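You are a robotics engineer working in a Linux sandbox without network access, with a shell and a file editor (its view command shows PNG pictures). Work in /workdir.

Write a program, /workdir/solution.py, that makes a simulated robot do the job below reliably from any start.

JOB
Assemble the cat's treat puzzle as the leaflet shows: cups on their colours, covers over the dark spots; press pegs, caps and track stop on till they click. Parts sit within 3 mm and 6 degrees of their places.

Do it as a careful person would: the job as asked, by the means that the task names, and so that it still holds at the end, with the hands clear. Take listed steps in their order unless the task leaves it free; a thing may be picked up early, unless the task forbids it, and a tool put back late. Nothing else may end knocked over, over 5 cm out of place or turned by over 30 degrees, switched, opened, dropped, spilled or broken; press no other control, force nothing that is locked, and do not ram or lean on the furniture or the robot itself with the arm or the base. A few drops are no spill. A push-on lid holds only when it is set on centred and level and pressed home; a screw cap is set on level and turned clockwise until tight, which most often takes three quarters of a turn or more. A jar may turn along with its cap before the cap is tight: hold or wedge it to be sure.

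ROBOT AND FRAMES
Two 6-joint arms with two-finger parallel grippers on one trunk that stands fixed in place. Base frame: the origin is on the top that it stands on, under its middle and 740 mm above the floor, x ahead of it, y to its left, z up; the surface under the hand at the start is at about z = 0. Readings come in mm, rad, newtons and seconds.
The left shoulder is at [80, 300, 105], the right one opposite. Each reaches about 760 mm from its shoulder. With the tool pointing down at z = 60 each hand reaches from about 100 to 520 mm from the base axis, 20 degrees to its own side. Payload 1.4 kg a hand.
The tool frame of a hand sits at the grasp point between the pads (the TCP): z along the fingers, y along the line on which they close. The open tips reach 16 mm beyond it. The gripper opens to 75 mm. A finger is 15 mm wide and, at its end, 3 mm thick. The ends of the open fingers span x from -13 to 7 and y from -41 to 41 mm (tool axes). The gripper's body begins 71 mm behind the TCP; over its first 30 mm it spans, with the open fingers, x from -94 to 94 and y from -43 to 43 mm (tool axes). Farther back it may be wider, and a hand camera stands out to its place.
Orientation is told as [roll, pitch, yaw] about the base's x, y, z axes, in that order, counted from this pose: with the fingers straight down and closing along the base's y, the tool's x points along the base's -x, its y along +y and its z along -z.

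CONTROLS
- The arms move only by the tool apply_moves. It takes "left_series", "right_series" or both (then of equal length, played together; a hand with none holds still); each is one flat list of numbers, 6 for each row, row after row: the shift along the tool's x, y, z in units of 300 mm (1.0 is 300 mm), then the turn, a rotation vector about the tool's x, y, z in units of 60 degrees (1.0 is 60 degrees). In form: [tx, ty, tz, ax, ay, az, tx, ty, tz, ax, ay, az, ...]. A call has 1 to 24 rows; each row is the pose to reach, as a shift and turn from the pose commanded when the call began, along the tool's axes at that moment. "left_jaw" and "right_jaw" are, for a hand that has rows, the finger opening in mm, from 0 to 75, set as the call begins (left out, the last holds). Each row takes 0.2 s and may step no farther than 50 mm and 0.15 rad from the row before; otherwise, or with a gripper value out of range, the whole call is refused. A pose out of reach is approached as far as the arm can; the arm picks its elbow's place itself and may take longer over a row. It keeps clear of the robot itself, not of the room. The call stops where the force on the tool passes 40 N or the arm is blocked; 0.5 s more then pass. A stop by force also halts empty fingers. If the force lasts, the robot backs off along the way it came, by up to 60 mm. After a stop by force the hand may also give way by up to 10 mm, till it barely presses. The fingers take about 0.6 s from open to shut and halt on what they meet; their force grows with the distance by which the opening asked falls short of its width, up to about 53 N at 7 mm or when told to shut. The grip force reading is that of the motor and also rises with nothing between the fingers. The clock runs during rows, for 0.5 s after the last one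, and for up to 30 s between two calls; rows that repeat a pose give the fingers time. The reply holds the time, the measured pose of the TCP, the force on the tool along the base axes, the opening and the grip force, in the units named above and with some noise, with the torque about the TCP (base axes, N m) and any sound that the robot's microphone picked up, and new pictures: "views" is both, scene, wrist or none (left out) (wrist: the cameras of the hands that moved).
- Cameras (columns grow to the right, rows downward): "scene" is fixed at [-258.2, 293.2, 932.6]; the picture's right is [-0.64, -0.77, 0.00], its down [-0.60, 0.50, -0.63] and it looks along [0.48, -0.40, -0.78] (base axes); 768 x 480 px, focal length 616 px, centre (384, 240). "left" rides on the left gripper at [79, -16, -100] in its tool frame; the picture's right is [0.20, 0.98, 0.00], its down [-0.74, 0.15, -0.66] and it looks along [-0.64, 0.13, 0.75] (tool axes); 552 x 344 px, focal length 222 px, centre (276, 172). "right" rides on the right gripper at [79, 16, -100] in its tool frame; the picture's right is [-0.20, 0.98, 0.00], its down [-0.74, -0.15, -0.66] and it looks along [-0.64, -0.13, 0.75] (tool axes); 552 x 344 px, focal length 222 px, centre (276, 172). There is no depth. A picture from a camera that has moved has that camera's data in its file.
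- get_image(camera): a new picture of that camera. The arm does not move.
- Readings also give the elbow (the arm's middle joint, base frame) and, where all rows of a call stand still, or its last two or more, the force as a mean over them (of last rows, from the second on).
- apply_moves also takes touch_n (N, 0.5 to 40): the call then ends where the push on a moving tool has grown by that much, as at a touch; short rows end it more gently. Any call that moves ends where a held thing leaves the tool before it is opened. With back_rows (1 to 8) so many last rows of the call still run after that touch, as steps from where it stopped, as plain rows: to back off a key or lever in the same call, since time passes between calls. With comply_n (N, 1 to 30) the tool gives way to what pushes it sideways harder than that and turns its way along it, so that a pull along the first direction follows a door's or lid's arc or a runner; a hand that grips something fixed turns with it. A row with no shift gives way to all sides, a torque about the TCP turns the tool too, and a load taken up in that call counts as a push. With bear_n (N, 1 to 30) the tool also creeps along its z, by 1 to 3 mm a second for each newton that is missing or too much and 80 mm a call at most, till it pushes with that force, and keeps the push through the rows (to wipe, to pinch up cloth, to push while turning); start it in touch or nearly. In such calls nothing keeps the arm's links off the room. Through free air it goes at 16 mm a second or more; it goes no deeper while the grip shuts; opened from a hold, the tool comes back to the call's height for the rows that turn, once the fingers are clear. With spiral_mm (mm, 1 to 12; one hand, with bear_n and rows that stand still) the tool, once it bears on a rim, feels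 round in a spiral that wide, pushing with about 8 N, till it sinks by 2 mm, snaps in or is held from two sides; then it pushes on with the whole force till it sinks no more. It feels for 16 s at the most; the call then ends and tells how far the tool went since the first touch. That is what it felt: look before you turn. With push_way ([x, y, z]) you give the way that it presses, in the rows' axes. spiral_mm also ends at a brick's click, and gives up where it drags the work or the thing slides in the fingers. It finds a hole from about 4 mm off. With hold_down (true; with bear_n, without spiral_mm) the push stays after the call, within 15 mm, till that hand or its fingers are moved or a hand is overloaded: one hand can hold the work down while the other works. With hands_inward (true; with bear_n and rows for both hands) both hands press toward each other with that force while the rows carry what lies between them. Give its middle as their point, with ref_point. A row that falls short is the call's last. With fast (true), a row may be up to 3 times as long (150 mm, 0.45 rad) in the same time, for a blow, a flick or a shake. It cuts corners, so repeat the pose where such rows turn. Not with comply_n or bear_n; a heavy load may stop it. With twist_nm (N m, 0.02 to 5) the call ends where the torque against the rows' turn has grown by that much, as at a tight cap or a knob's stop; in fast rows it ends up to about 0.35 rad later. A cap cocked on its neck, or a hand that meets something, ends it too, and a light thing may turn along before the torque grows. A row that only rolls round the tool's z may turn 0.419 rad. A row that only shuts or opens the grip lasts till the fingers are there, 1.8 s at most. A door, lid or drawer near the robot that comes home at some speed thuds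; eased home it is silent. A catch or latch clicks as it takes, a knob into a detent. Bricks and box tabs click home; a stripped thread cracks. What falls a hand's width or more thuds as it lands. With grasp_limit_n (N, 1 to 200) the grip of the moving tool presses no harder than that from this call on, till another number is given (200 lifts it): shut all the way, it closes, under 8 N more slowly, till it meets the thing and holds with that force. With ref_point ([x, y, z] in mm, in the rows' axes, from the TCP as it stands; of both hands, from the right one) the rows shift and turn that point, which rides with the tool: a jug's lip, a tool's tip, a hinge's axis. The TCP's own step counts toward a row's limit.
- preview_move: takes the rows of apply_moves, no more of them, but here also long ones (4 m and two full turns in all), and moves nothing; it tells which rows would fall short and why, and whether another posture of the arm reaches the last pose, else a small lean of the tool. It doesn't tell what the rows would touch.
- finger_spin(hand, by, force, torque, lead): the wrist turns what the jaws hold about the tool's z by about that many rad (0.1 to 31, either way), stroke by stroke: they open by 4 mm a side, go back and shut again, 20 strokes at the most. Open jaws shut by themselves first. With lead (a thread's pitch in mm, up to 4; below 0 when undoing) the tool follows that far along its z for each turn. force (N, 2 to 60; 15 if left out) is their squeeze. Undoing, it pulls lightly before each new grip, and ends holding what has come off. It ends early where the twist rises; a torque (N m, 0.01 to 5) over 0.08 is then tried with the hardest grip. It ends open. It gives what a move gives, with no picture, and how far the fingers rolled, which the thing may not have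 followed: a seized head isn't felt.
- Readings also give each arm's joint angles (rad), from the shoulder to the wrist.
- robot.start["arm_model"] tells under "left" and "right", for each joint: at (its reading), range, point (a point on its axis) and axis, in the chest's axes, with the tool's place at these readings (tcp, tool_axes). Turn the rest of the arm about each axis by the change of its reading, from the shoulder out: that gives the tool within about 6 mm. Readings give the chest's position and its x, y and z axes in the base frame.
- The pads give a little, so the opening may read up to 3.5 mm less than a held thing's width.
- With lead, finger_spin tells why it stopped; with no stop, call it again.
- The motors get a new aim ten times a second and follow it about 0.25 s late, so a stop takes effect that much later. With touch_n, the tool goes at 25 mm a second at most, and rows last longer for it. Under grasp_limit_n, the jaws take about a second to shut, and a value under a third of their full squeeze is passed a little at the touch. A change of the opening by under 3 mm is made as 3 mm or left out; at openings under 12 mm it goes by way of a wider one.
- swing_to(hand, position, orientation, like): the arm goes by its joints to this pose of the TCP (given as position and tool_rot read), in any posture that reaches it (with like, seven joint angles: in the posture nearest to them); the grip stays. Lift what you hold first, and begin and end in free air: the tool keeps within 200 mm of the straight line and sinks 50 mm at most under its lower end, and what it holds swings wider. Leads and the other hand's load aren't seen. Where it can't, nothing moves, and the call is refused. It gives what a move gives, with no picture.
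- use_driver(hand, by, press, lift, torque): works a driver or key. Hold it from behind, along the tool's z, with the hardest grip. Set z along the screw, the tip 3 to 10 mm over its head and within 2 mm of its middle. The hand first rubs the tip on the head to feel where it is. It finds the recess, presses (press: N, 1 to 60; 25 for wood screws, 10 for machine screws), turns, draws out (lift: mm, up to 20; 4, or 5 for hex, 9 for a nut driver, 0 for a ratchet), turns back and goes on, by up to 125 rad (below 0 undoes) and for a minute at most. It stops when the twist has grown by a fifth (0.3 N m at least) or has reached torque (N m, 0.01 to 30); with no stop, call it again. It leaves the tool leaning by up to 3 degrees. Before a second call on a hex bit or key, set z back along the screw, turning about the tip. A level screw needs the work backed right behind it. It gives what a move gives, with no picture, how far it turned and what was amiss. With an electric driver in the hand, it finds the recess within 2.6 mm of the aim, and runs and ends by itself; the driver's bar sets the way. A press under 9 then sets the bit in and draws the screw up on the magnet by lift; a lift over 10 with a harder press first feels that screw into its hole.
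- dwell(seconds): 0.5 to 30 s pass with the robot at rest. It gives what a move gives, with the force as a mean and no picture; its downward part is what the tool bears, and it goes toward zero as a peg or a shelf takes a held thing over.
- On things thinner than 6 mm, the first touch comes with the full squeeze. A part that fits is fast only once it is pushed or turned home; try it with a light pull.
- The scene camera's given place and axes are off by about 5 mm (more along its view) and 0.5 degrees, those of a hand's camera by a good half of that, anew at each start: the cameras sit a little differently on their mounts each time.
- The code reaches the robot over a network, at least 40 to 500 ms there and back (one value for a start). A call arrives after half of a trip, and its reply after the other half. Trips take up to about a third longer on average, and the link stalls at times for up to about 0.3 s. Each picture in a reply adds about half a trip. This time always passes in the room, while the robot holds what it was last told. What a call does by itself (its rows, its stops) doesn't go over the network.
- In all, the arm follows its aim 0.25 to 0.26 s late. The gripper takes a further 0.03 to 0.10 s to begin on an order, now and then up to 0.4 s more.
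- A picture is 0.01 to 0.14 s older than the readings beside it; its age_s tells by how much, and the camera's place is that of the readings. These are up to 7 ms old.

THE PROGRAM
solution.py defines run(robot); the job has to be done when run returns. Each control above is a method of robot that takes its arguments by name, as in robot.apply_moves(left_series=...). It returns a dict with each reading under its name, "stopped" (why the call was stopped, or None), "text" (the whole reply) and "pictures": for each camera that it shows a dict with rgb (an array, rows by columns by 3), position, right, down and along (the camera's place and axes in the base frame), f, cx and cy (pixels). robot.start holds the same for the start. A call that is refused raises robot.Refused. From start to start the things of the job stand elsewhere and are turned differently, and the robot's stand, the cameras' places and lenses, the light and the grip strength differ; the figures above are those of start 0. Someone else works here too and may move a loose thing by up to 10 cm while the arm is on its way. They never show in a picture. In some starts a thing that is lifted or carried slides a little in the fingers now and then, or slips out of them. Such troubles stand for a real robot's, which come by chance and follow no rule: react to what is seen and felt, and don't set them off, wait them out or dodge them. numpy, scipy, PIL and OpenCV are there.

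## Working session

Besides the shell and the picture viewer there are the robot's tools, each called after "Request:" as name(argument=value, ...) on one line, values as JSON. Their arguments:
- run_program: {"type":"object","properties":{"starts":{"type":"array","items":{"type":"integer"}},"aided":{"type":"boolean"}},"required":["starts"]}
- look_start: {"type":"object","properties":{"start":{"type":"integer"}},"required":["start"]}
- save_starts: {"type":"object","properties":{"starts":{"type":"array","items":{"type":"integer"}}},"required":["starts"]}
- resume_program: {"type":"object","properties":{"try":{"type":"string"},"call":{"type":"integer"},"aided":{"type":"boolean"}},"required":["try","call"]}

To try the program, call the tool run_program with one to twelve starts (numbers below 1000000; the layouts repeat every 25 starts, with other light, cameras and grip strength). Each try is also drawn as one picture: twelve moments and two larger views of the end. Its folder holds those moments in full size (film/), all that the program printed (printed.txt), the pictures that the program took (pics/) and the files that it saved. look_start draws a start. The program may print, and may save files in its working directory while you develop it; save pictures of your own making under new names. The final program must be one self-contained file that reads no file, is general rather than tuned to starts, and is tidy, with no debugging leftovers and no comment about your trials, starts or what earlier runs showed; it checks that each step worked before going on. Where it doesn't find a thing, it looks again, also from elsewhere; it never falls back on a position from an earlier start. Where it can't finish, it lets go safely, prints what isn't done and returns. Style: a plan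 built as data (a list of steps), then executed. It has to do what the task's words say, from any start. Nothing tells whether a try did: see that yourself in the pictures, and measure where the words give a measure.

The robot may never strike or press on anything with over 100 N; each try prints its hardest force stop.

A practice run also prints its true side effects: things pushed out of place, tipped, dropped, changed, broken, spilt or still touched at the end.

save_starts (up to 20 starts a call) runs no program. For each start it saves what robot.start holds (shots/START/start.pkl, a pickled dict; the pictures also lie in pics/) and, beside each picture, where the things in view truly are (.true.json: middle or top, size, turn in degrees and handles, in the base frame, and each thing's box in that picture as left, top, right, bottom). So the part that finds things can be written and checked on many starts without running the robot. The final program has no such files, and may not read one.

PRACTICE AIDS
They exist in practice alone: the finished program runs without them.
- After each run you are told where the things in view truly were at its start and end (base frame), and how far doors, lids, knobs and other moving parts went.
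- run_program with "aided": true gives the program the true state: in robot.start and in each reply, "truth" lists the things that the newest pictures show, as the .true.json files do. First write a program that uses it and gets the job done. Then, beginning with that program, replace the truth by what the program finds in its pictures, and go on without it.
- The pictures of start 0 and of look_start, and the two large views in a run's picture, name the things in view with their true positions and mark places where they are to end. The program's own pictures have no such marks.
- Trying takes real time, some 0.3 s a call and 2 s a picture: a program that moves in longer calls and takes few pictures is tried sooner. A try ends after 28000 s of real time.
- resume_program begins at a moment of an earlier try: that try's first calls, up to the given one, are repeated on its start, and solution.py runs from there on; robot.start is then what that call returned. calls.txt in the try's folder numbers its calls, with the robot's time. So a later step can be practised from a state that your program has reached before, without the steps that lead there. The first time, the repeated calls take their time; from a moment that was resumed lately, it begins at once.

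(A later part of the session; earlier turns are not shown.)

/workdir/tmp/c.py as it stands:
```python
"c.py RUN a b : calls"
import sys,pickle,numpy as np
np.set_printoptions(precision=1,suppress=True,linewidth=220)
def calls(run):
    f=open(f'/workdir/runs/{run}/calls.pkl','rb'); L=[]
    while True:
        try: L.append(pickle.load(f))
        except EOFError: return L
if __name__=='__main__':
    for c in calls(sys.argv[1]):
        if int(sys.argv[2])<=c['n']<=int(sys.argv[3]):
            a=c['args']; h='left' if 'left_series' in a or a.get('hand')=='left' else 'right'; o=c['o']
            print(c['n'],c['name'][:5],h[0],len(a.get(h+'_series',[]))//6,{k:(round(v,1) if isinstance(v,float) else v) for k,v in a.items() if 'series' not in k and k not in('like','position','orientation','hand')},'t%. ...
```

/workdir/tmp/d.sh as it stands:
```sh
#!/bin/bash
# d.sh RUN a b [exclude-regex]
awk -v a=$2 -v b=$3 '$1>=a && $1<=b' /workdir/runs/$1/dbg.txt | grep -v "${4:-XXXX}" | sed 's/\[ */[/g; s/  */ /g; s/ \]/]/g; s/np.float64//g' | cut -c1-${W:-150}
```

```bash
cd /workdir/tmp; ./d.sh 020_start2 551 585 "table\|down at\|aimed\|board" | cut -c1-130 | head -30; ./d.sh 020_start2 783 792 "table"; ./d.sh 020_start2 275 300 "table\|board"|cut -c1-110; python c.py 020_start2 557 559; python c.py 020_start2 568 570; python c.py 020_start7 192 194
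```

```text
551 DONE 41/43 [0.3 0.2 0.] true [101.4 6.9 -40.5] t94
551 ===== peg 2 clock 1065 cpu 94
551 take left cost 33.0 lean 15 [265.8 79.2 8.4] 1
552 part ['49/52', '38/51'] [0.1 0.6 -0.] axis 48 ('true', array([-0.2, 0.2, 0.7]), 49.0, 94)
557 grasp [-0.1 0.4 -0.6] opening 15.4 52.8
558 held 13/13 [-0.3 -0. -0.1] [0. -0.1 0.] 
559 !! stopped in row 17 (left hand): the held thing left the tool; the commanded pose is now the measured one left joints allow a
559 TROUBLE the part slipped out
561 search orange [(array([373., -182., 8.]), (1.0)), (array([460., 68., 8.]), (0.9))]
561 take left cost 20.5 lean -45 [373. -182. 8.4] 1
563 part ['50/51', '20/48'] [-7.2 1.2 -0.3] axis 78 ('true', array([-4.9, -0.5, 0.4]), -1.0, 94)
568 grasp [-0.8 -0.4 0.9] opening 14.3 51.6
569 held 14/14 [-0.2 0. -0.2] [-0.1 -0.7 -0.2] 
570 !! stopped in row 6 (left hand): the held thing left the tool; the commanded pose is now the measured one left joints allow a 
570 TROUBLE the part slipped out
572 search orange []
574 search orange []
576 search orange [(array([224., 127., 8.]), (0.34))]
578 search orange [(array([460., 70., 8.]), (1.0)), (array([349., -110., 8.]), (1.0)), (array([224., 127., 8.]), (0.34))]
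578 take left cost 18.5 lean -45 [459.8 70. 8.3] 1
579 part ['49/49', '23/46'] [-2.5 1.2 -0.3] axis 174 ('true', array([-3. , 2.1, 0.3]), -108.0, 94)
583 grasp [0.5 -0.4 -0.5] opening 13.8 52.2
584 held 11/12 [-0.1 0. -0.] [0.1 0.8 0.3] 
585 held 12/12 [-0. -0. 0.] [0. 0.7 0.1] 
783 ===== red cup clock 1496 cpu 119
783 take left cost 0.0 lean 0 [89.1 527.5 22.] 0
784 part ['90/90'] [-0.2 0.2 -0.1] axis 1 ('true', array([0.9, 1.7, -0.1]), -35.0, 0)
787 grasp [-0.1 1.1 0.] opening 42.9 30.3
788 held 74/74 [-0.9 0. -0.3] [-0.3 -1.7 0.] 
789 held 22/74 [3. 0.1 0.4] [-0.1 0.6 -0.1] SLID 76/76
789 board 441/556 [228.8 301.1 268.7]
789 TROUBLE the part has shifted in the fingers
791 held 73/76 [-0.1 -0. -0.] [0.1 -0.1 0.] 
791 board 265/265 [229.2 300.7 268.8]
792 held 76/76 [-0. -0. -0.] [0. -0.3 0.] 
792 board 277/277 [229.2 301. 268.9]
275 held 35/35 [0.1 0. 0.1] [0. -0.2 0.] 
276 held 30/35 [0.1 0. 0.1] [0. -0.2 0.] 
277 aimed [-0.2 -0.2] [-0.2 1.6 15.5] tilt 0.4 bias [0. 0. 0.]
278 sink [0.3 -3.1 9.1] true [-0.4 0.2 9.] t5
279 sink [0.2 -1.3 1.2] true [-0.4 1.2 2.] t5
280 held 20/29 [1.3 -0. -0.5] [0.1 3.9 0.] SLID 30/31
280 TROUBLE the part has shifted in the fingers
282 held 25/39 [-0.1 0. -0.1] [-0.1 0.1 0.1] 
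283 held 29/39 [-0. -0. -0.] [0. 0.6 -0.] 
288 aimed [-0.2 -0.2] [-0.4 0.8 14.8] tilt 0.9 bias [0. 0. 0.]
289 sink [-0.4 -0.2 14.2] true [-1.5 4.1 14.] t2
290 sink [-0.4 0.1 14.2] stirred true [-1.5 4.1 14.] t2
292 held 23/39 [-2.8 -0.1 3.] [0.4 15. -0.6] SLID 35/43
292 TROUBLE the part has shifted in the fingers
294 held 16/43 [2.1 0.1 -1.] [-0.5 -19.4 -0.] SLID 35/35
294 TROUBLE the part has shifted in the fingers
295 GAVE UP track stop
296 held 35/35 [0. 0.1 0.] [-0.2 -0. 0.] 
298 down at -1.4
557 apply l 3 {'grasp_limit_n': 200, 'left_jaw': 0.0} t1075.0 [271.1  77.2  24.2] [  -1.   15. -135.] F [-0.5  0.1  0.3] 15.4 52.8 
558 apply l 5 {'views': 'wrist'} t1076.7 [271.7  79.6  62.3] [  -1.   15. -135.] F [ 0.   0.1 -1.7] 15.4 52.1 
559 apply l 24 {} t1081.4 [314.4  99.7 204.8] [ -4. -19. -22.] F [0.1 0.3 0.7] 0.0 36.6 stopped in row 17 (left hand): the held thing left the tool; the commanded pose is now the
568 apply l 3 {'grasp_limit_n': 200, 'left_jaw': 0.0} t1095.9 [ 372.4 -173.3   19.6] [   2.  -45. -105.] F [-0.4  0.4  0. ] 14.3 51.6 
569 apply l 5 {'views': 'wrist'} t1097.6 [ 374.7 -168.7   53.8] [   2.  -45. -105.] F [ 0.5  0.  -0.1] 14.3 52.0 
570 apply l 24 {} t1099.6 [ 381.4 -135.2  100.8] [-13. -42. -83.] F [-2.1  1.1 -1.3] 0.0 40.2 stopped in row 6 (left hand): the held thing left the tool; the commanded pose is now the 
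192 apply r 3 {'grasp_limit_n': 200, 'right_jaw': 0.0} t474.9 [ 218.4 -425.1   23. ] [ -3. -47.  31.] F [-0.2  1.  -0.5] 13.9 51.9 
193 apply r 5 {'views': 'wrist'} t476.6 [ 219.2 -424.7   62.2] [ -2. -47.  30.] F [-0.2 -0.7 -1.8] 13.9 52.1 
194 apply r 22 {'views': 'wrist'} t482.1 [ 217.8 -404.6   61.4] [ 3. 43. 92.] F [0.3 0.2 2.1] 0.0 41.1 stopped in row 22 (right hand): the held thing left the tool; the commanded pose is now th
```

```bash
cd /workdir; ls; wc -l src/*.py; cat solution.py
```

```text
exp
pics
runs
shots
solution.py
src
src_v1
start0
tmp
   334 src/arm.py
    91 src/debug.py
    66 src/find.py
   218 src/fitting.py
   177 src/handle.py
   181 src/job.py
   118 src/kin.py
    62 src/models.py
   131 src/plan.py
   118 src/room.py
   232 src/see.py
   145 src/spot.py
   142 src/survey.py
   140 src/world.py
  2155 total
import sys; sys.path.insert(0,'/workdir/src')
import debug, job
job.ATTEMPTS=5
_do=job.Job.do; _bad=set()
def do(self,*s):
    if s[0] not in _bad and not _do(self,*s):
        _bad.add(s[0]); debug.dbg('GAVE UP',s[0]); self.finish()
    return True
job.Job.do=do
debug._S.only=[0,3,4,6,8,9,15]
run=job.run
```

```bash
cd /workdir/src; cat kin.py see.py models.py arm.py
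```

```text
from contextlib import suppress

import numpy as np
from scipy.spatial.transform import Rotation
from debug import *  #D

# ---------------------------------------------------------------- poses and arm kinematics
DOWN = np.diag([-1.0, 1.0, -1.0])
ARM_BASE = {"left": np.array([60.0, 300.0]), "right": np.array([60.0, -300.0])}
UPPER, FORE, FORE_BEND, WRIST = 264.0, 252.24, 0.2402, 74.0
TCP_FROM_WRIST = np.array([44.0, 0.0, 166.3])
JOINT_LOW = np.array([-2.58, -1.535, 0.035, -1.535, -1.535, -2.059])
JOINT_HIGH = np.array([2.58, 2.059, 3.054, 1.535, 1.535, 2.059])
deg = np.radians


def rot(axis, angle):
    """Rotation matrices about a coordinate axis (0, 1 or 2), for one angle or an array of them."""
    angle = np.asarray(angle, float)
    i, j = (axis + 1) % 3, (axis + 2) % 3
    m = np.zeros(angle.shape + (3, 3))
    m[..., axis, axis] = 1
    m[..., i, i] = m[..., j, j] = np.cos(angle)
    m[..., j, i] = np.sin(angle)
    m[..., i, j] = -m[..., j, i]
    return m


def pose(position=(0, 0, 0), rotation=np.eye(3)):
    position, rotation = np.asarray(position, float), np.asarray(rotation, float)
    t = np.zeros(np.broadcast_shapes(position.shape[:-1], rotation.shape[:-2]) + (4, 4))
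    t[..., :3, :3], t[..., :3, 3], t[..., 3, 3] = rotation, position, 1
    return t


def inv(t):
    return np.linalg.inv(t)


def carry(t, points):
    """Points given in the frame t, in the frame that t is given in."""
    return np.asarray(points, float) @ np.swapaxes(t[..., :3, :3], -1, -2) + (t[..., None, :3, 3] if t.ndim > 2 else t[:3, 3])


def twist(v):
    """The pose for a shift v[:3] and a rotation vector v[3:]."""
    return pose(v[..., :3], Rotation.from_rotvec(v[..., 3:]).as_matrix())


def untwist(t):
    return np.r_[t[:3, 3], Rotation.from_matrix(t[:3, :3]).as_rotvec()]


def shifted(t, shift):
    t = t.copy()
    t[..., :3, 3] += shift
    return t


def unit(v):
    return v / np.maximum(np.linalg.norm(v, axis=-1, keepdims=True), 1e-12)


def wrap(angle):
    return (angle + np.pi) % (2 * np.pi) - np.pi


def tool_axes(yaw, lean=0.0):
    """Fingers down, turned by yaw; a positive lean raises the camera's side."""
    return rot(2, yaw) @ rot(1, lean) @ DOWN


def arm_frames(hand, q):
    """Shoulder, elbow and wrist pitch points, and the tool pose, for joint angles q (..., 6)."""
    q = np.asarray(q, float)
    pitch = q[..., 1] + q[..., 2] + q[..., 3]
    out = np.stack([np.cos(q[..., 0]), np.sin(q[..., 0]), 0 * pitch], -1)
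    up = np.array([0.0, 0.0, 1.0])

    def link(length, angle):
        return length * (np.sin(angle)[..., None] * out + np.cos(angle)[..., None] * up)

    shoulder = np.r_[ARM_BASE[hand], 105.0] + 20 * out
    elbow = shoulder + link(UPPER, q[..., 1])
    knuckle = elbow + link(FORE, q[..., 1] + q[..., 2] - FORE_BEND)
    axes = rot(2, q[..., 0]) @ rot(1, pitch - np.pi) @ rot(0, q[..., 4]) @ DOWN @ rot(2, q[..., 5])
    return shoulder, elbow, knuckle, pose(knuckle + link(WRIST, pitch) + axes @ TCP_FROM_WRIST, axes)


def forward(hand, q):
    return arm_frames(hand, q)[3]


def joints_for(hand, t):
    """Joint angles for tool poses t (..., 4, 4); NaN where the arm is too short."""
    axes = t[..., :3, :3]
    centre = t[..., :3, 3] - axes @ TCP_FROM_WRIST
    d = centre[..., :2] - ARM_BASE[hand]
    turn = np.arctan2(d[..., 1], d[..., 0])
    local = rot(2, -turn) @ axes
    pitch = np.arctan2(local[..., 0, 2], local[..., 2, 2]) % (2 * np.pi)
    side = np.arcsin(np.clip(local[..., 1, 2], -1, 1))
    rest = DOWN @ rot(0, -side) @ rot(1, np.pi - pitch) @ local
    roll = np.arctan2(rest[..., 1, 0], rest[..., 0, 0])
    r = np.hypot(d[..., 0], d[..., 1]) - 20 - WRIST * np.sin(pitch)
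    z = centre[..., 2] - 105 - WRIST * np.cos(pitch)
    c = (r * r + z * z - UPPER ** 2 - FORE ** 2) / (2 * UPPER * FORE)
    bend = np.arccos(np.where(np.abs(c) < 1, c, np.nan))
    lean = np.arctan2(r, z) - np.arctan2(FORE * np.sin(bend), UPPER + FORE * np.cos(bend))
    elbow = bend + FORE_BEND
    return np.stack([turn, lean, elbow, pitch - lean - elbow, side, roll], -1)


def joint_margin(q):
    """How far (rad) the nearest joint is from its end; negative when out of reach."""
    room = np.minimum(q - JOINT_LOW, JOINT_HIGH - q)
    room[..., 2] = np.minimum(room[..., 2], q[..., 2] - FORE_BEND - 0.3)
    return np.nan_to_num(room.min(-1), nan=-1.0)
import cv2
from kin import *

# ---------------------------------------------------------------- pictures and outline fitting
HUES = {  # hue, half width of the hue band, least saturation, and how bright light shifts the hue and the saturation
    "red": (0, 10, 0.42, 0, 0), "orange": (19, 7, 0.64, 8, -0.1), "yellow": (45, 12, 0.58, 5, -0.1), "green": (128, 26, 0.33, 0, 0),
    "teal": (177, 18, 0.36, 0, 0), "blue": (222, 14, 0.46, 0, 0), "purple": (267, 22, 0.33, 0, 0), "wood": (33, 12, 0.24, 0, 0)}


def ramp(x, low, high):
    return np.clip((x - low) / (high - low), 0, 1)


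def hsv_of(rgb):
    return cv2.cvtColor(np.ascontiguousarray(rgb, np.float32).reshape(-1, 1, 3), cv2.COLOR_RGB2HSV).reshape(rgb.shape)


def likeness(hsv, colour):
    """From 0 to 1: how much these pixels look like the named colour."""
    hue, sat, val = np.moveaxis(hsv, -1, 0)
    if colour == "white":
        return ramp(sat, 0.34, 0.2) * ramp(val, 0.2, 0.35)
    if colour == "black":
        return ramp(val, 0.36, 0.22) * ramp(sat * val, 0.11, 0.06)
    if colour == "brown":
        return ramp(val, 0.72, 0.55) * ramp(np.abs((hue - 22 + 180) % 360 - 180), 35, 20) * ramp(sat, 0.1, 0.2)
    centre, width, least, drift, fade = HUES[colour]
    bright = ramp(val, 0.45, 0.85)
    off = np.abs((hue - centre - drift * bright + 180) % 360 - 180)
    return ramp(off, width + 4, width - 1) * ramp(sat - fade * bright, least - 0.07, least + 0.05) * ramp(val, 0.03, 0.07)


class Picture:
    """One picture with its lens data; `place` is the camera's pose in the base frame as it is read."""

    def __init__(self, shot):
        self.rgb = shot["rgb"].astype(np.float32) / 255
        self.soft = cv2.GaussianBlur(self.rgb, (0, 0), 0.6)
        self.hsv = hsv_of(self.soft)
        self.f, self.centre = shot["f"], np.array([shot["cx"], shot["cy"]]) - 0.5
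        axes = Rotation.from_matrix(np.c_[shot["right"], shot["down"], shot["along"]]).as_matrix()
        self.place = pose(shot["position"], axes)
        self.height, self.width = self.rgb.shape[:2]
        self.hidden = np.zeros((self.height, self.width), np.uint8)

    def project(self, points):
        return points[..., :2] / np.maximum(points[..., 2:], 8.0) * self.f + self.centre

    def rays(self, pixels):
        pixels = np.asarray(pixels, float)
        return np.concatenate([(pixels - self.centre) / self.f, np.ones(pixels.shape[:-1] + (1,))], -1)

    def inside(self, pixels, margin=0):
        return ((pixels >= margin) & (pixels <= np.array([self.width, self.height]) - 1 - margin)).all(-1)

    def at(self, image, pixels):
        p = np.round(pixels).astype(int)
        return image[np.clip(p[..., 1], 0, self.height - 1), np.clip(p[..., 0], 0, self.width - 1)]

    def sample(self, pixels):
        p = pixels.astype(np.float32)
        return cv2.remap(self.soft, p[..., 0], p[..., 1], cv2.INTER_LINEAR, borderMode=cv2.BORDER_REPLICATE)

    def hull(self, points):
        """Indices and pixels of the outline of a convex body given in the camera's frame."""
        pixels = self.project(points)
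        order = cv2.convexHull(pixels.astype(np.float32), returnPoints=False)[:, 0]
        return order, pixels[order]

    def cover(self, bodies):
        """How many of these convex bodies (camera frame) cover each pixel."""
        count = np.zeros((self.height, self.width), np.uint8)
        for points in bodies:
            if points[:, 2].max() > 8:
                corners = self.hull(points)[1]
                low = np.maximum(corners.min(0), 0).astype(int)
                high = np.minimum(corners.max(0) + 2, (self.width, self.height)).astype(int)
                if (high > low).all():
                    patch = np.zeros((high - low)[::-1], np.uint8)
                    cv2.fillConvexPoly(patch, np.round((corners - low) * 8).astype(np.int32), 1, shift=3)
                    count[low[1]:high[1], low[0]:high[0]] += patch
        return count


class Shape:
    """A convex body or a flat mark, with its colour and the colour that surrounds it where these are known."""

    def __init__(self, points, colour, around=None, solid=True, weight=1.0):
        self.points, self.colour, self.around = np.asarray(points, float), colour, around
        self.solid, self.weight = solid, weight


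def lathe(profile, centre=(0, 0), sides=28):
    """Corners of a round body from (radius, z) pairs."""
    a = np.arange(sides) * 2 * np.pi / sides
    grow = 2 / (1 + np.cos(np.pi / sides))
    return np.array([(centre[0] + grow * r * np.cos(t), centre[1] + grow * r * np.sin(t), z) for r, z in profile for t in a])


def block(xs, ys, zs):
    return np.array([(x, y, z) for x in xs for y in ys for z in zs], float)


def outline(picture, shapes, t, hidden, spacing=2.5):
    """Visible outline samples of the shapes at the pose t: points in their frame, image normals, shape numbers."""
    bodies = [carry(t, s.points) for s in shapes]
    count = picture.cover([b for b, s in zip(bodies, shapes) if s.solid])
    points, normals, owners = [np.zeros((0, 3))], [np.zeros((0, 2))], [np.zeros(0, int)]
    for n, (shape, body) in enumerate(zip(shapes, bodies)):
        if shape.weight == 0 or body[:, 2].min() < 10:
            continue
        order, corners = picture.hull(body)
        if len(order) < 3 or (corners.max(0) < 0).any() or (corners.min(0) > (picture.width, picture.height)).any():
            continue
        step = np.roll(corners, -1, 0) - corners
        length = np.maximum(np.linalg.norm(step, axis=1), 1e-6)
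        ends = np.cumsum(length)
        along = np.linspace(0, ends[-1], int(np.clip(ends[-1] / spacing, 8, 260)), endpoint=False)
        k = np.searchsorted(ends, along, side="right")
        a, b = order[k], order[(k + 1) % len(order)]
        part = 1 - (ends[k] - along) / length[k]
        part = part * body[a, 2] / np.maximum(part * body[a, 2] + (1 - part) * body[b, 2], 1e-6)
        p = shape.points[a] + part[:, None] * (shape.points[b] - shape.points[a])
        normal = np.c_[step[k, 1], -step[k, 0]] / length[k, None]
        pixels = picture.project(carry(t, p))
        keep = picture.inside(pixels, 3) & (picture.at(hidden, pixels) == 0)
        keep &= picture.at(count, pixels + 2.2 * normal) == 0
        if not shape.solid:
            keep &= picture.at(count, pixels - 2.0 * normal) == 0
        points.append(p[keep])
        normals.append(normal[keep])
        owners.append(np.full(keep.sum(), n))
    return np.concatenate(points), np.concatenate(normals), np.concatenate(owners)


def edge_scores(picture, shapes, pixels, normals, owners, reach):
    """For steps of half a pixel along each normal: how well an edge of the expected colours fits there."""
    steps = np.arange(-2 * reach - 4, 2 * reach + 5) / 2
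    rgb = picture.sample(pixels[:, None] + steps[:, None] * normals[:, None])
    hsv = hsv_of(rgb)
    slope = np.linalg.norm(rgb[:, 5:-3] - rgb[:, 3:-5], axis=-1) / (0.25 + (hsv[:, :-8, 2] + hsv[:, 8:, 2]) / 2)
    fits = np.zeros(slope.shape, np.float32)
    kinds = [(s.colour, s.around) for s in shapes]
    for colour, around in set(kinds):
        rows = np.array([k == (colour, around) for k in kinds])[owners]
        inner, outer = hsv[rows, :-8], hsv[rows, 8:]
        like = likeness(hsv[rows], colour) if colour else None
        if colour is None:
            fit = 0.4
        elif colour in ("brown", "black"):
            fit = like[:, :-8] * ramp(inner[..., 2] / (outer[..., 2] + 1e-3), 0.85, 0.68)
        elif colour == "white" and around is None:
            lighter = np.maximum(ramp(inner[..., 2] - outer[..., 2], 0.0, 0.06), ramp(outer[..., 1] - inner[..., 1], 0.1, 0.2))
            fit = like[:, :-8] * np.maximum(lighter, 0.3)
        else:
            fit = np.maximum(like[:, :-8] * (1 - 0.9 * like[:, 8:]), 0.3 * (reach <= 2 and around is None))
        fits[rows] = fit * (likeness(outer, around) if around else 1)
    return steps[4:-4], slope, fits


def find_edges(picture, shapes, pixels, normals, owners, reach):
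    """The offset along each normal to its best edge, and how good that edge is."""
    steps, slope, fits = edge_scores(picture, shapes, pixels, normals, owners, reach)
    peak = np.zeros(slope.shape, bool)
    peak[:, 1:-1] = (slope[:, 1:-1] >= slope[:, :-2]) & (slope[:, 1:-1] > slope[:, 2:])
    quality = np.sqrt(ramp(slope, 0.015, 0.25)) * fits * peak
    best = np.clip((quality * (1 - 0.45 * (steps / reach) ** 2)).argmax(1), 1, len(steps) - 2)
    rows = np.arange(len(best))
    before, here, after = slope[rows, best - 1], slope[rows, best], slope[rows, best + 1]
    fine = np.clip(0.5 * (before - after) / np.minimum(before - 2 * here + after, -1e-6), -0.5, 0.5)
    return steps[best] + fine / 2, quality[rows, best]


class Fit:
    """A fitted pose in the camera's frame, its covariance (own frame), and how much of the outline bears it out."""

    def __init__(self, t, cov, agree, seen):
        self.t, self.cov, self.agree, self.seen = t, cov, agree, seen
        self.share = agree / max(seen, 1)


def fit_outline(picture, shapes, guess, spread, reaches=(6, 4, 2.5, 2), start=None, hidden=None, noise=1.2):
    """Move the shapes onto their edges; `spread` is the guess's covariance. Blur may widen all outlines alike."""
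    hidden = picture.hidden if hidden is None else hidden
    prior = np.diag([0.4 ** -2] * 7)
    prior[:6, :6] = np.linalg.inv(spread)
    t, wider = (guess if start is None else start), 0.0
    weights = np.array([s.weight for s in shapes])
    for reach in reaches:
        points, normals, owners = outline(picture, shapes, t, hidden)
        seen = len(points)
        if seen < 6:
            return Fit(t, spread, 0, seen)
        pixels = picture.project(carry(t, points))
        offsets, quality = find_edges(picture, shapes, pixels, normals, owners, reach)
        edges = pixels + offsets[:, None] * normals
        for width in (reach, reach / 2, max(reach / 4, 0.5)):
            seen_at = carry(t, points)
            miss = ((edges - picture.project(seen_at)) * normals).sum(1) - wider
            pull = np.c_[normals, -(normals * seen_at[:, :2]).sum(1) / seen_at[:, 2]] * (picture.f / seen_at[:, 2:]) @ t[:3, :3]
            jacobian = np.c_[pull, np.cross(points, pull), np.ones(seen)]
            w = weights[owners] * ramp(quality, 0.05, 0.6) / (1 + (miss / width) ** 2) ** 2 / noise ** 2
            info = prior + jacobian.T @ (w[:, None] * jacobian)
            step = np.linalg.solve(info, jacobian.T @ (w * miss) - prior @ np.r_[untwist(inv(guess) @ t), wider])
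            t, wider = t @ twist(step[:6]), wider + step[6]
        agree = int(((np.abs(miss) < 1.1) & (quality > 0.15)).sum())
< truncated lines 325-454 >
...ms():
            places = block((200, 300, 400), base[1] * np.array([0, 0.5, 1, 1.5]), (40,))
            q = joints_for(hand, pose(places, DOWN))

            def middle(x):
                tools = [self.tool(hand, read + self.error(hand, gravity(hand, read), 0, x), x) for read in q]
                return pose(np.mean(tools, 0)[..., :3, 3])

            self.learn_place(middle, np.eye(3), places.mean(0), 2.5)

    def terms(self, hand, x=None):
        x = self.x if x is None else x
        return [x[..., k:k + 6] for k in 36 * HANDS.index(hand) + 6 * np.arange(6)]

    def error(self, hand, load, slack, x=None):
        offset, sag, play, local, _, _ = self.terms(hand, x)
        return offset + sag * load - play * slack + local

    def mount(self, hand, x=None):
        return self.mounts[hand] @ twist(self.terms(hand, x)[4])

    def footing(self, hand, x=None):
        base = np.r_[ARM_BASE[hand], 0]
        return pose(base) @ twist(self.terms(hand, x)[5]) @ pose(-base)

    def frames(self, hand, q):
        """The true shoulder, elbow and wrist points and the true tool pose at the true joint angles q."""
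        footing, (*points, tool) = self.footing(hand), arm_frames(hand, q)
        return [carry(footing, p) for p in points] + [footing @ tool]

    def tool(self, hand, q, x=None):
        return self.footing(hand, x) @ forward(hand, q)

    def joints(self, hand, tool):
        return joints_for(hand, inv(self.footing(hand)) @ tool)

    def margin(self, hand, q):
        """How far the nearest joint is from its end, truly or by its reading."""
        return np.minimum(joint_margin(q), joint_margin(q - self.terms(hand)[0]))

    def board(self, x=None):
        x = self.x if x is None else x
        return pose(x[..., -3:] * (1, 1, 0) + (0, 0, BOARD_TOP), rot(2, x[..., -1]))

    def set_board(self, x, y, yaw):
        self.x[-3:] = x, y, yaw
        self.cov[-3:], self.cov[:, -3:] = 0, 0
        self.cov[-3:, -3:] = np.diag([10.0, 10.0, 0.04]) ** 2

    def loosen_board(self, by):
        self.cov[-3:, -3:] += np.diag([by, by, by / 150]) ** 2

    def moved(self, hand, turned):
        """Let the local remainder fade after the joints have turned by that much."""
        keep = np.exp(-(turned + 0.3 * turned.max() + 0.004) / 0.5)
        k = 36 * HANDS.index(hand) + 18 + np.arange(6)
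        self.x[k] *= keep
        self.cov[k] *= keep[:, None]
        self.cov[:, k] *= keep
        self.cov[k, k] += self.LOCAL ** 2 * (1 - keep ** 2)

    def expect(self, model, x=None):
        """The pose that a model of the state gives, and its slope."""
        x = self.x if x is None else x
        t = model(x)
        near = inv(t) @ model(x + np.eye(len(x)) * 1e-5)
        return t, np.c_[near[:, :3, 3], Rotation.from_matrix(near[:, :3, :3]).as_rotvec()].T * 1e5

    def learn(self, model, guess, spread, fit):
        """Take in an outline fit that began at `guess` with the covariance `spread`."""
        told = np.linalg.inv(fit.cov) - np.linalg.inv(spread)
        pull = np.linalg.solve(spread, untwist(inv(guess) @ fit.t))
        prior, x = np.linalg.inv(self.cov), self.x
        for _ in range(3 if np.linalg.norm(fit.t[:3, 3] - guess[:3, 3]) > 2 else 1):
            t, slope = self.expect(model, x)
            info = prior + slope.T @ told @ slope
            x = x + np.linalg.solve(info, slope.T @ (pull - told @ untwist(inv(fit.t) @ t)) - prior @ (x - self.x))
        cov = np.linalg.inv(info)
        self.x, self.cov = x, (cov + cov.T) / 2

    def learn_place(self, model, axes, values, noise):
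        """Take in where the point that the model gives lies along these axes."""
        t, slope = self.expect(model)
        h = axes @ t[:3, :3] @ slope[:3]
        gain = self.cov @ h.T @ np.linalg.inv(h @ self.cov @ h.T + np.eye(len(h)) * noise ** 2)
        self.x, self.cov = self.x + gain @ (values - axes @ t[:3, 3]), self.cov - gain @ h @ self.cov


class Stance:
    """An arm's readings at one moment, and its true poses then, as the gauge's state x tells them."""

    def __init__(self, gauge, hand, read, slack):
        self.gauge, self.hand, self.read, self.slack, self.load = gauge, hand, read, slack, gravity(hand, read)

    def joints(self, x=None):
        return self.read + self.gauge.error(self.hand, self.load, self.slack, x)

    def tool(self, x=None):
        return self.gauge.tool(self.hand, self.joints(x), x)

    def camera(self, x=None):
        return self.tool(x) @ self.gauge.mount(self.hand, x)


class Arm:
    """One arm, moved along paths of true joint angles; makes up for sag, friction and backlash."""

    def __init__(self, robot, hand, gauge):
        self.robot, self.hand, self.gauge = robot, hand, gauge
        self.read = joints_for(hand, read_pose(robot.start, hand))
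        self.slack = np.zeros(6)
        self.aim = self.read + self.droop(self.read)
        self.lag = np.c_[np.zeros(6), STICTION]
        self.lag_cov = np.tile(np.diag([0.004, 0.002]) ** 2, (6, 1, 1))
        self.opening = self.jaw = robot.start[hand + "_opening"]
        self.reply, self.halted, self.synced = robot.start, False, False
        self.wrist_trail, self.clicks = np.array([0.004, 0.006]), 0

    def droop(self, q):
        return gravity(self.hand, q) * (0, 0, 0.0035, 0, -0.015, 0) + (0, 0, -0.02, 0, 0, 0)

    @property
    def q(self):
        return self.stance().joints()

    @property
    def tool(self):
        return self.stance().tool()

    def stance(self):
        return Stance(self.gauge, self.hand, self.read.copy(), self.slack.copy())

    def centred(self):
        """The commands that leave every joint where it is, furthest from slipping either way."""
        return self.read + self.droop(self.read) + self.lag[:, 0]

    def sync(self):
        """Rows count from the last commanded pose, which is unknown at first and after a stop: command one outright."""
        aim = self.centred()
        t = forward(self.hand, aim)
        try:
            reply = self.robot.swing_to(hand=self.hand, position=t[:3, 3].tolist(), like=self.reply[self.hand + "_joint angles"],
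                                        orientation=Rotation.from_matrix(t[:3, :3] @ DOWN).as_euler("xyz").tolist())
        except self.robot.Refused:
            return
        self.take(reply, [aim], False)
        self.synced = not reply["stopped"]

    def commands(self, path):
        """Joint commands that drag the joints along a path of true angles."""
        load = gravity(self.hand, path)
        centre, band = self.lag.T
        slack, at, trail = self.slack, self.q, self.aim - self.read - self.droop(self.read) - centre
        out = []
        for q, droop, weight in zip(path, self.droop(path), load):
            go = np.abs(q - at) > 0.0005
            slack, trail = np.where(go, np.sign(q - at), slack), np.where(go, np.sign(q - at) * band, trail)
            at = np.where(go, q, at)
            out.append(at - self.gauge.error(self.hand, weight, slack) + droop + centre + trail)
        return np.array(out)

    def send(self, aims, jaw=None, look=False, free=True, **options):
        """Play joint commands as rows, in as many calls as that takes; a stop ends it."""
        aims = self.within_limits(np.asarray(aims))
        self.jaw = self.jaw if jaw is None else float(np.clip(jaw, 0, 75))
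        for first in range(0, len(aims), 24):
            batch = aims[first:first + 24]
            rows = [untwist(t) / np.repeat([300, np.pi / 3], 3) for t in inv(forward(self.hand, self.aim)) @ forward(self.hand, batch)]
            asked = {self.hand + "_series": np.ravel(rows).tolist(), **options}
            if jaw is not None and first == 0:
                asked[self.hand + "_jaw"] = self.jaw
            if look and first + 24 >= len(aims):
                asked["views"] = "wrist"
            reply = self.robot.apply_moves(**asked)
            self.halted = bool(reply["stopped"]) or "out of reach" in reply["text"]
            self.take(reply, batch, free and not self.halted)
            if self.halted:
                self.aim, self.synced = self.centred(), False
                break

    def within_limits(self, aims):
        """The same commands with rows put in between where a step would be too long."""
        out = [self.aim]
        for aim in aims:
            step = untwist(inv(forward(self.hand, out[-1])) @ forward(self.hand, aim))
            count = int(max(np.linalg.norm(step[:3]) / 48, np.linalg.norm(step[3:]) / 0.144)) + 1
            out += list(np.linspace(out[-1], aim, count + 1)[1:])
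        return np.array(out[1:])

    def take(self, reply, aims, free):
        """Follow the backlash through the rows, and learn how the joints trail their commands."""
        read = joints_for(self.hand, read_pose(reply, self.hand))
        self.clicks += "snap" in reply["text"] or "click" in reply["text"]
        centre, band = self.lag.T
        at, heading, turned = self.read, np.zeros(6), np.zeros(6)
        pulled = aims - self.droop(aims) - centre if free else []
        for k, aim in enumerate(list(pulled) + [read]):
            now = np.clip(at, aim - band, aim + band) if k < len(pulled) else read
            if k < len(pulled):
                heading = np.where(np.abs(now - at) > 0.0003, np.sign(now - at), heading)
            if k != len(pulled) - 1:
                self.slack = np.clip(self.slack + (now - at) / PLAY, -1, 1)
                turned, at = turned + np.abs(now - at), now
        self.gauge.moved(self.hand, turned)
        self.lag_cov[:, 0, 0] += 0.0003 ** 2 + np.minimum(turned.max(), 0.5) * 0.002 ** 2
        trail = aims[-1] - read - self.droop(read)
        for j in np.flatnonzero(heading * self.synced):
            h = np.array([1, heading[j]])
            gain = self.lag_cov[j] @ h / (h @ self.lag_cov[j] @ h + (STICTION[j] / 3) ** 2)
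            self.lag[j] += gain * np.clip(trail[j] - h @ self.lag[j], -0.02, 0.02)
            self.lag_cov[j] -= np.outer(gain, h @ self.lag_cov[j]) - np.diag([0, 0.0002 ** 2])
        self.lag[:, 1] = np.clip(self.lag[:, 1], STICTION / 3, STICTION * 2)
        self.aim, self.read, self.reply, self.opening = aims[-1], read, reply, reply[self.hand + "_opening"]

    def paced(self, path, speed):
        """Rows along a dense path: `speed` mm a row at the most, easing in and out."""
        path = np.r_[[self.q], path]
        t = forward(self.hand, path)
        turns = Rotation.from_matrix(np.swapaxes(t[:-1, :3, :3], 1, 2) @ t[1:, :3, :3]).magnitude()
        steps = np.maximum(np.linalg.norm(np.diff(t[:, :3, 3], axis=0), axis=1), np.maximum(turns, np.abs(np.diff(path, axis=0)).max(1) * 0.6) * 320)
        along = np.r_[0, np.cumsum(steps + 1e-9)]
        count = int(along[-1] / speed + 1.6)
        pace = np.minimum(np.minimum(np.arange(count) + 1, 2 * (count - np.arange(count)) - 1), 3.0 if count > 2 else 1.5)
        pace[-1] = min(pace[-1], 1)
        marks = np.cumsum(pace) / pace.sum() * along[-1]
        return np.stack([np.interp(marks, along, column) for column in path.T], -1)

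    def follow(self, path, speed=42, rest=0, **options):
        aims = self.commands(self.paced(path, speed))
        self.send(np.r_[aims, np.tile(aims[-1], (rest, 1))], **options)

    def line(self, target, start=None):
        """True joint angles along the straight way to a tool pose."""
        start = self.tool if start is None else start
        turn = Rotation.from_matrix(start[:3, :3].T @ target[:3, :3]).as_rotvec()
        share = np.linspace(0, 1, int(np.linalg.norm(target[:3, 3] - start[:3, 3]) / 8 + np.linalg.norm(turn) * 20) + 2)[1:, None]
        return self.gauge.joints(self.hand, pose(start[:3, 3] + share * (target - start)[:3, 3], start[:3, :3] @ Rotation.from_rotvec(share * turn).as_matrix()))

    def stay(self, rows=1, **options):
        self.send(np.tile(self.centred(), (rows, 1)), free=False, **options)

    def miss(self, target, point):
        """How far a point that rides with the tool is from its place at the target pose, and the turn that is missing."""
        now = self.tool
        return np.r_[carry(target, point) - carry(now, point), Rotation.from_matrix(target[:3, :3] @ now[:3, :3].T).as_rotvec()]

    def nudge(self, target, point, rows=2, **options):
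        """One short move that takes the point to its place at the target pose; the wrist rests if it can."""
        q, miss = self.q, self.miss(target, point)
        slope = jacobian(self.hand, q, point)
        step = np.linalg.solve(slope, miss)
        step[3:] *= np.abs(step[3:]) > 0.007
        step[:3] = np.linalg.solve(slope[:3, :3], miss[:3] - slope[:3, 3:] @ step[3:])
        self.send(self.commands(q + step * np.minimum(np.arange(1, rows + 1) / max(rows - 1, 1), 1)[:, None]), **options)

    def settle(self, target, point, within=0.4, tries=4, **options):
        """Nudge the point until it is there; gives the distance that is left."""
        for _ in range(tries):
            miss = self.miss(target, point)
            if np.linalg.norm(miss[:3]) < within and np.linalg.norm(miss[3:]) < 0.015:
                break
            self.nudge(target, point, **options)
            if self.halted:
                break
        return np.linalg.norm(self.miss(target, point)[:3])

    def trim(self, point, place, within=0.4, tries=5):
        """With two wrist joints alone, shift a point of the tool till a dip of the shoulder would take it through `place`."""
        for _ in range(tries):
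            slope, miss = jacobian(self.hand, self.q, point)[:3], place - carry(self.tool, point)
            step = np.linalg.solve(slope[:, [3, 4, 1]], miss)[:2]
            off = np.abs(step) * np.linalg.norm(slope[:, 3:5], axis=0) > within
            if not off.any():
                break
            back, on = self.centred(), self.centred()
            back[3:5] += off * (step - 0.011 - self.lag[3:5, 1])
            on[3:5] += off * (step + self.wrist_trail)
            wanted = self.read[3:5] + step
            self.send([back, back, on], free=False)
            self.wrist_trail += 0.3 * off * np.clip(wanted - self.read[3:5], -0.006, 0.006)

    def stir(self, point, reach):
        """Circle a point of the tool with the wrist, out to `reach` mm, while the other joints keep their load."""
        lever = np.linalg.norm(jacobian(self.hand, self.q, point)[:3, 3:5], axis=0)
        angles, radii = np.arange(16) * 1.2, np.linspace(1.5, reach, 16)[:, None]
        aims = np.tile(self.aim, (17, 1))
        aims[:16, 3:5] += np.c_[np.cos(angles), np.sin(angles)] * (radii / lever + self.lag[3:5, 1])
        self.send(aims, free=False)

    def dip(self, point, by, **options):
        """Lower a point of the tool with the shoulder alone; a negative amount raises it."""
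        turn = np.eye(6)[1] * -by / jacobian(self.hand, self.q, point)[2, 1]
        self.send(self.centred() + np.sign(turn) * self.lag[:, 1] + turn * np.array([[0.25], [0.65], [1]]), free=False, **options)
```

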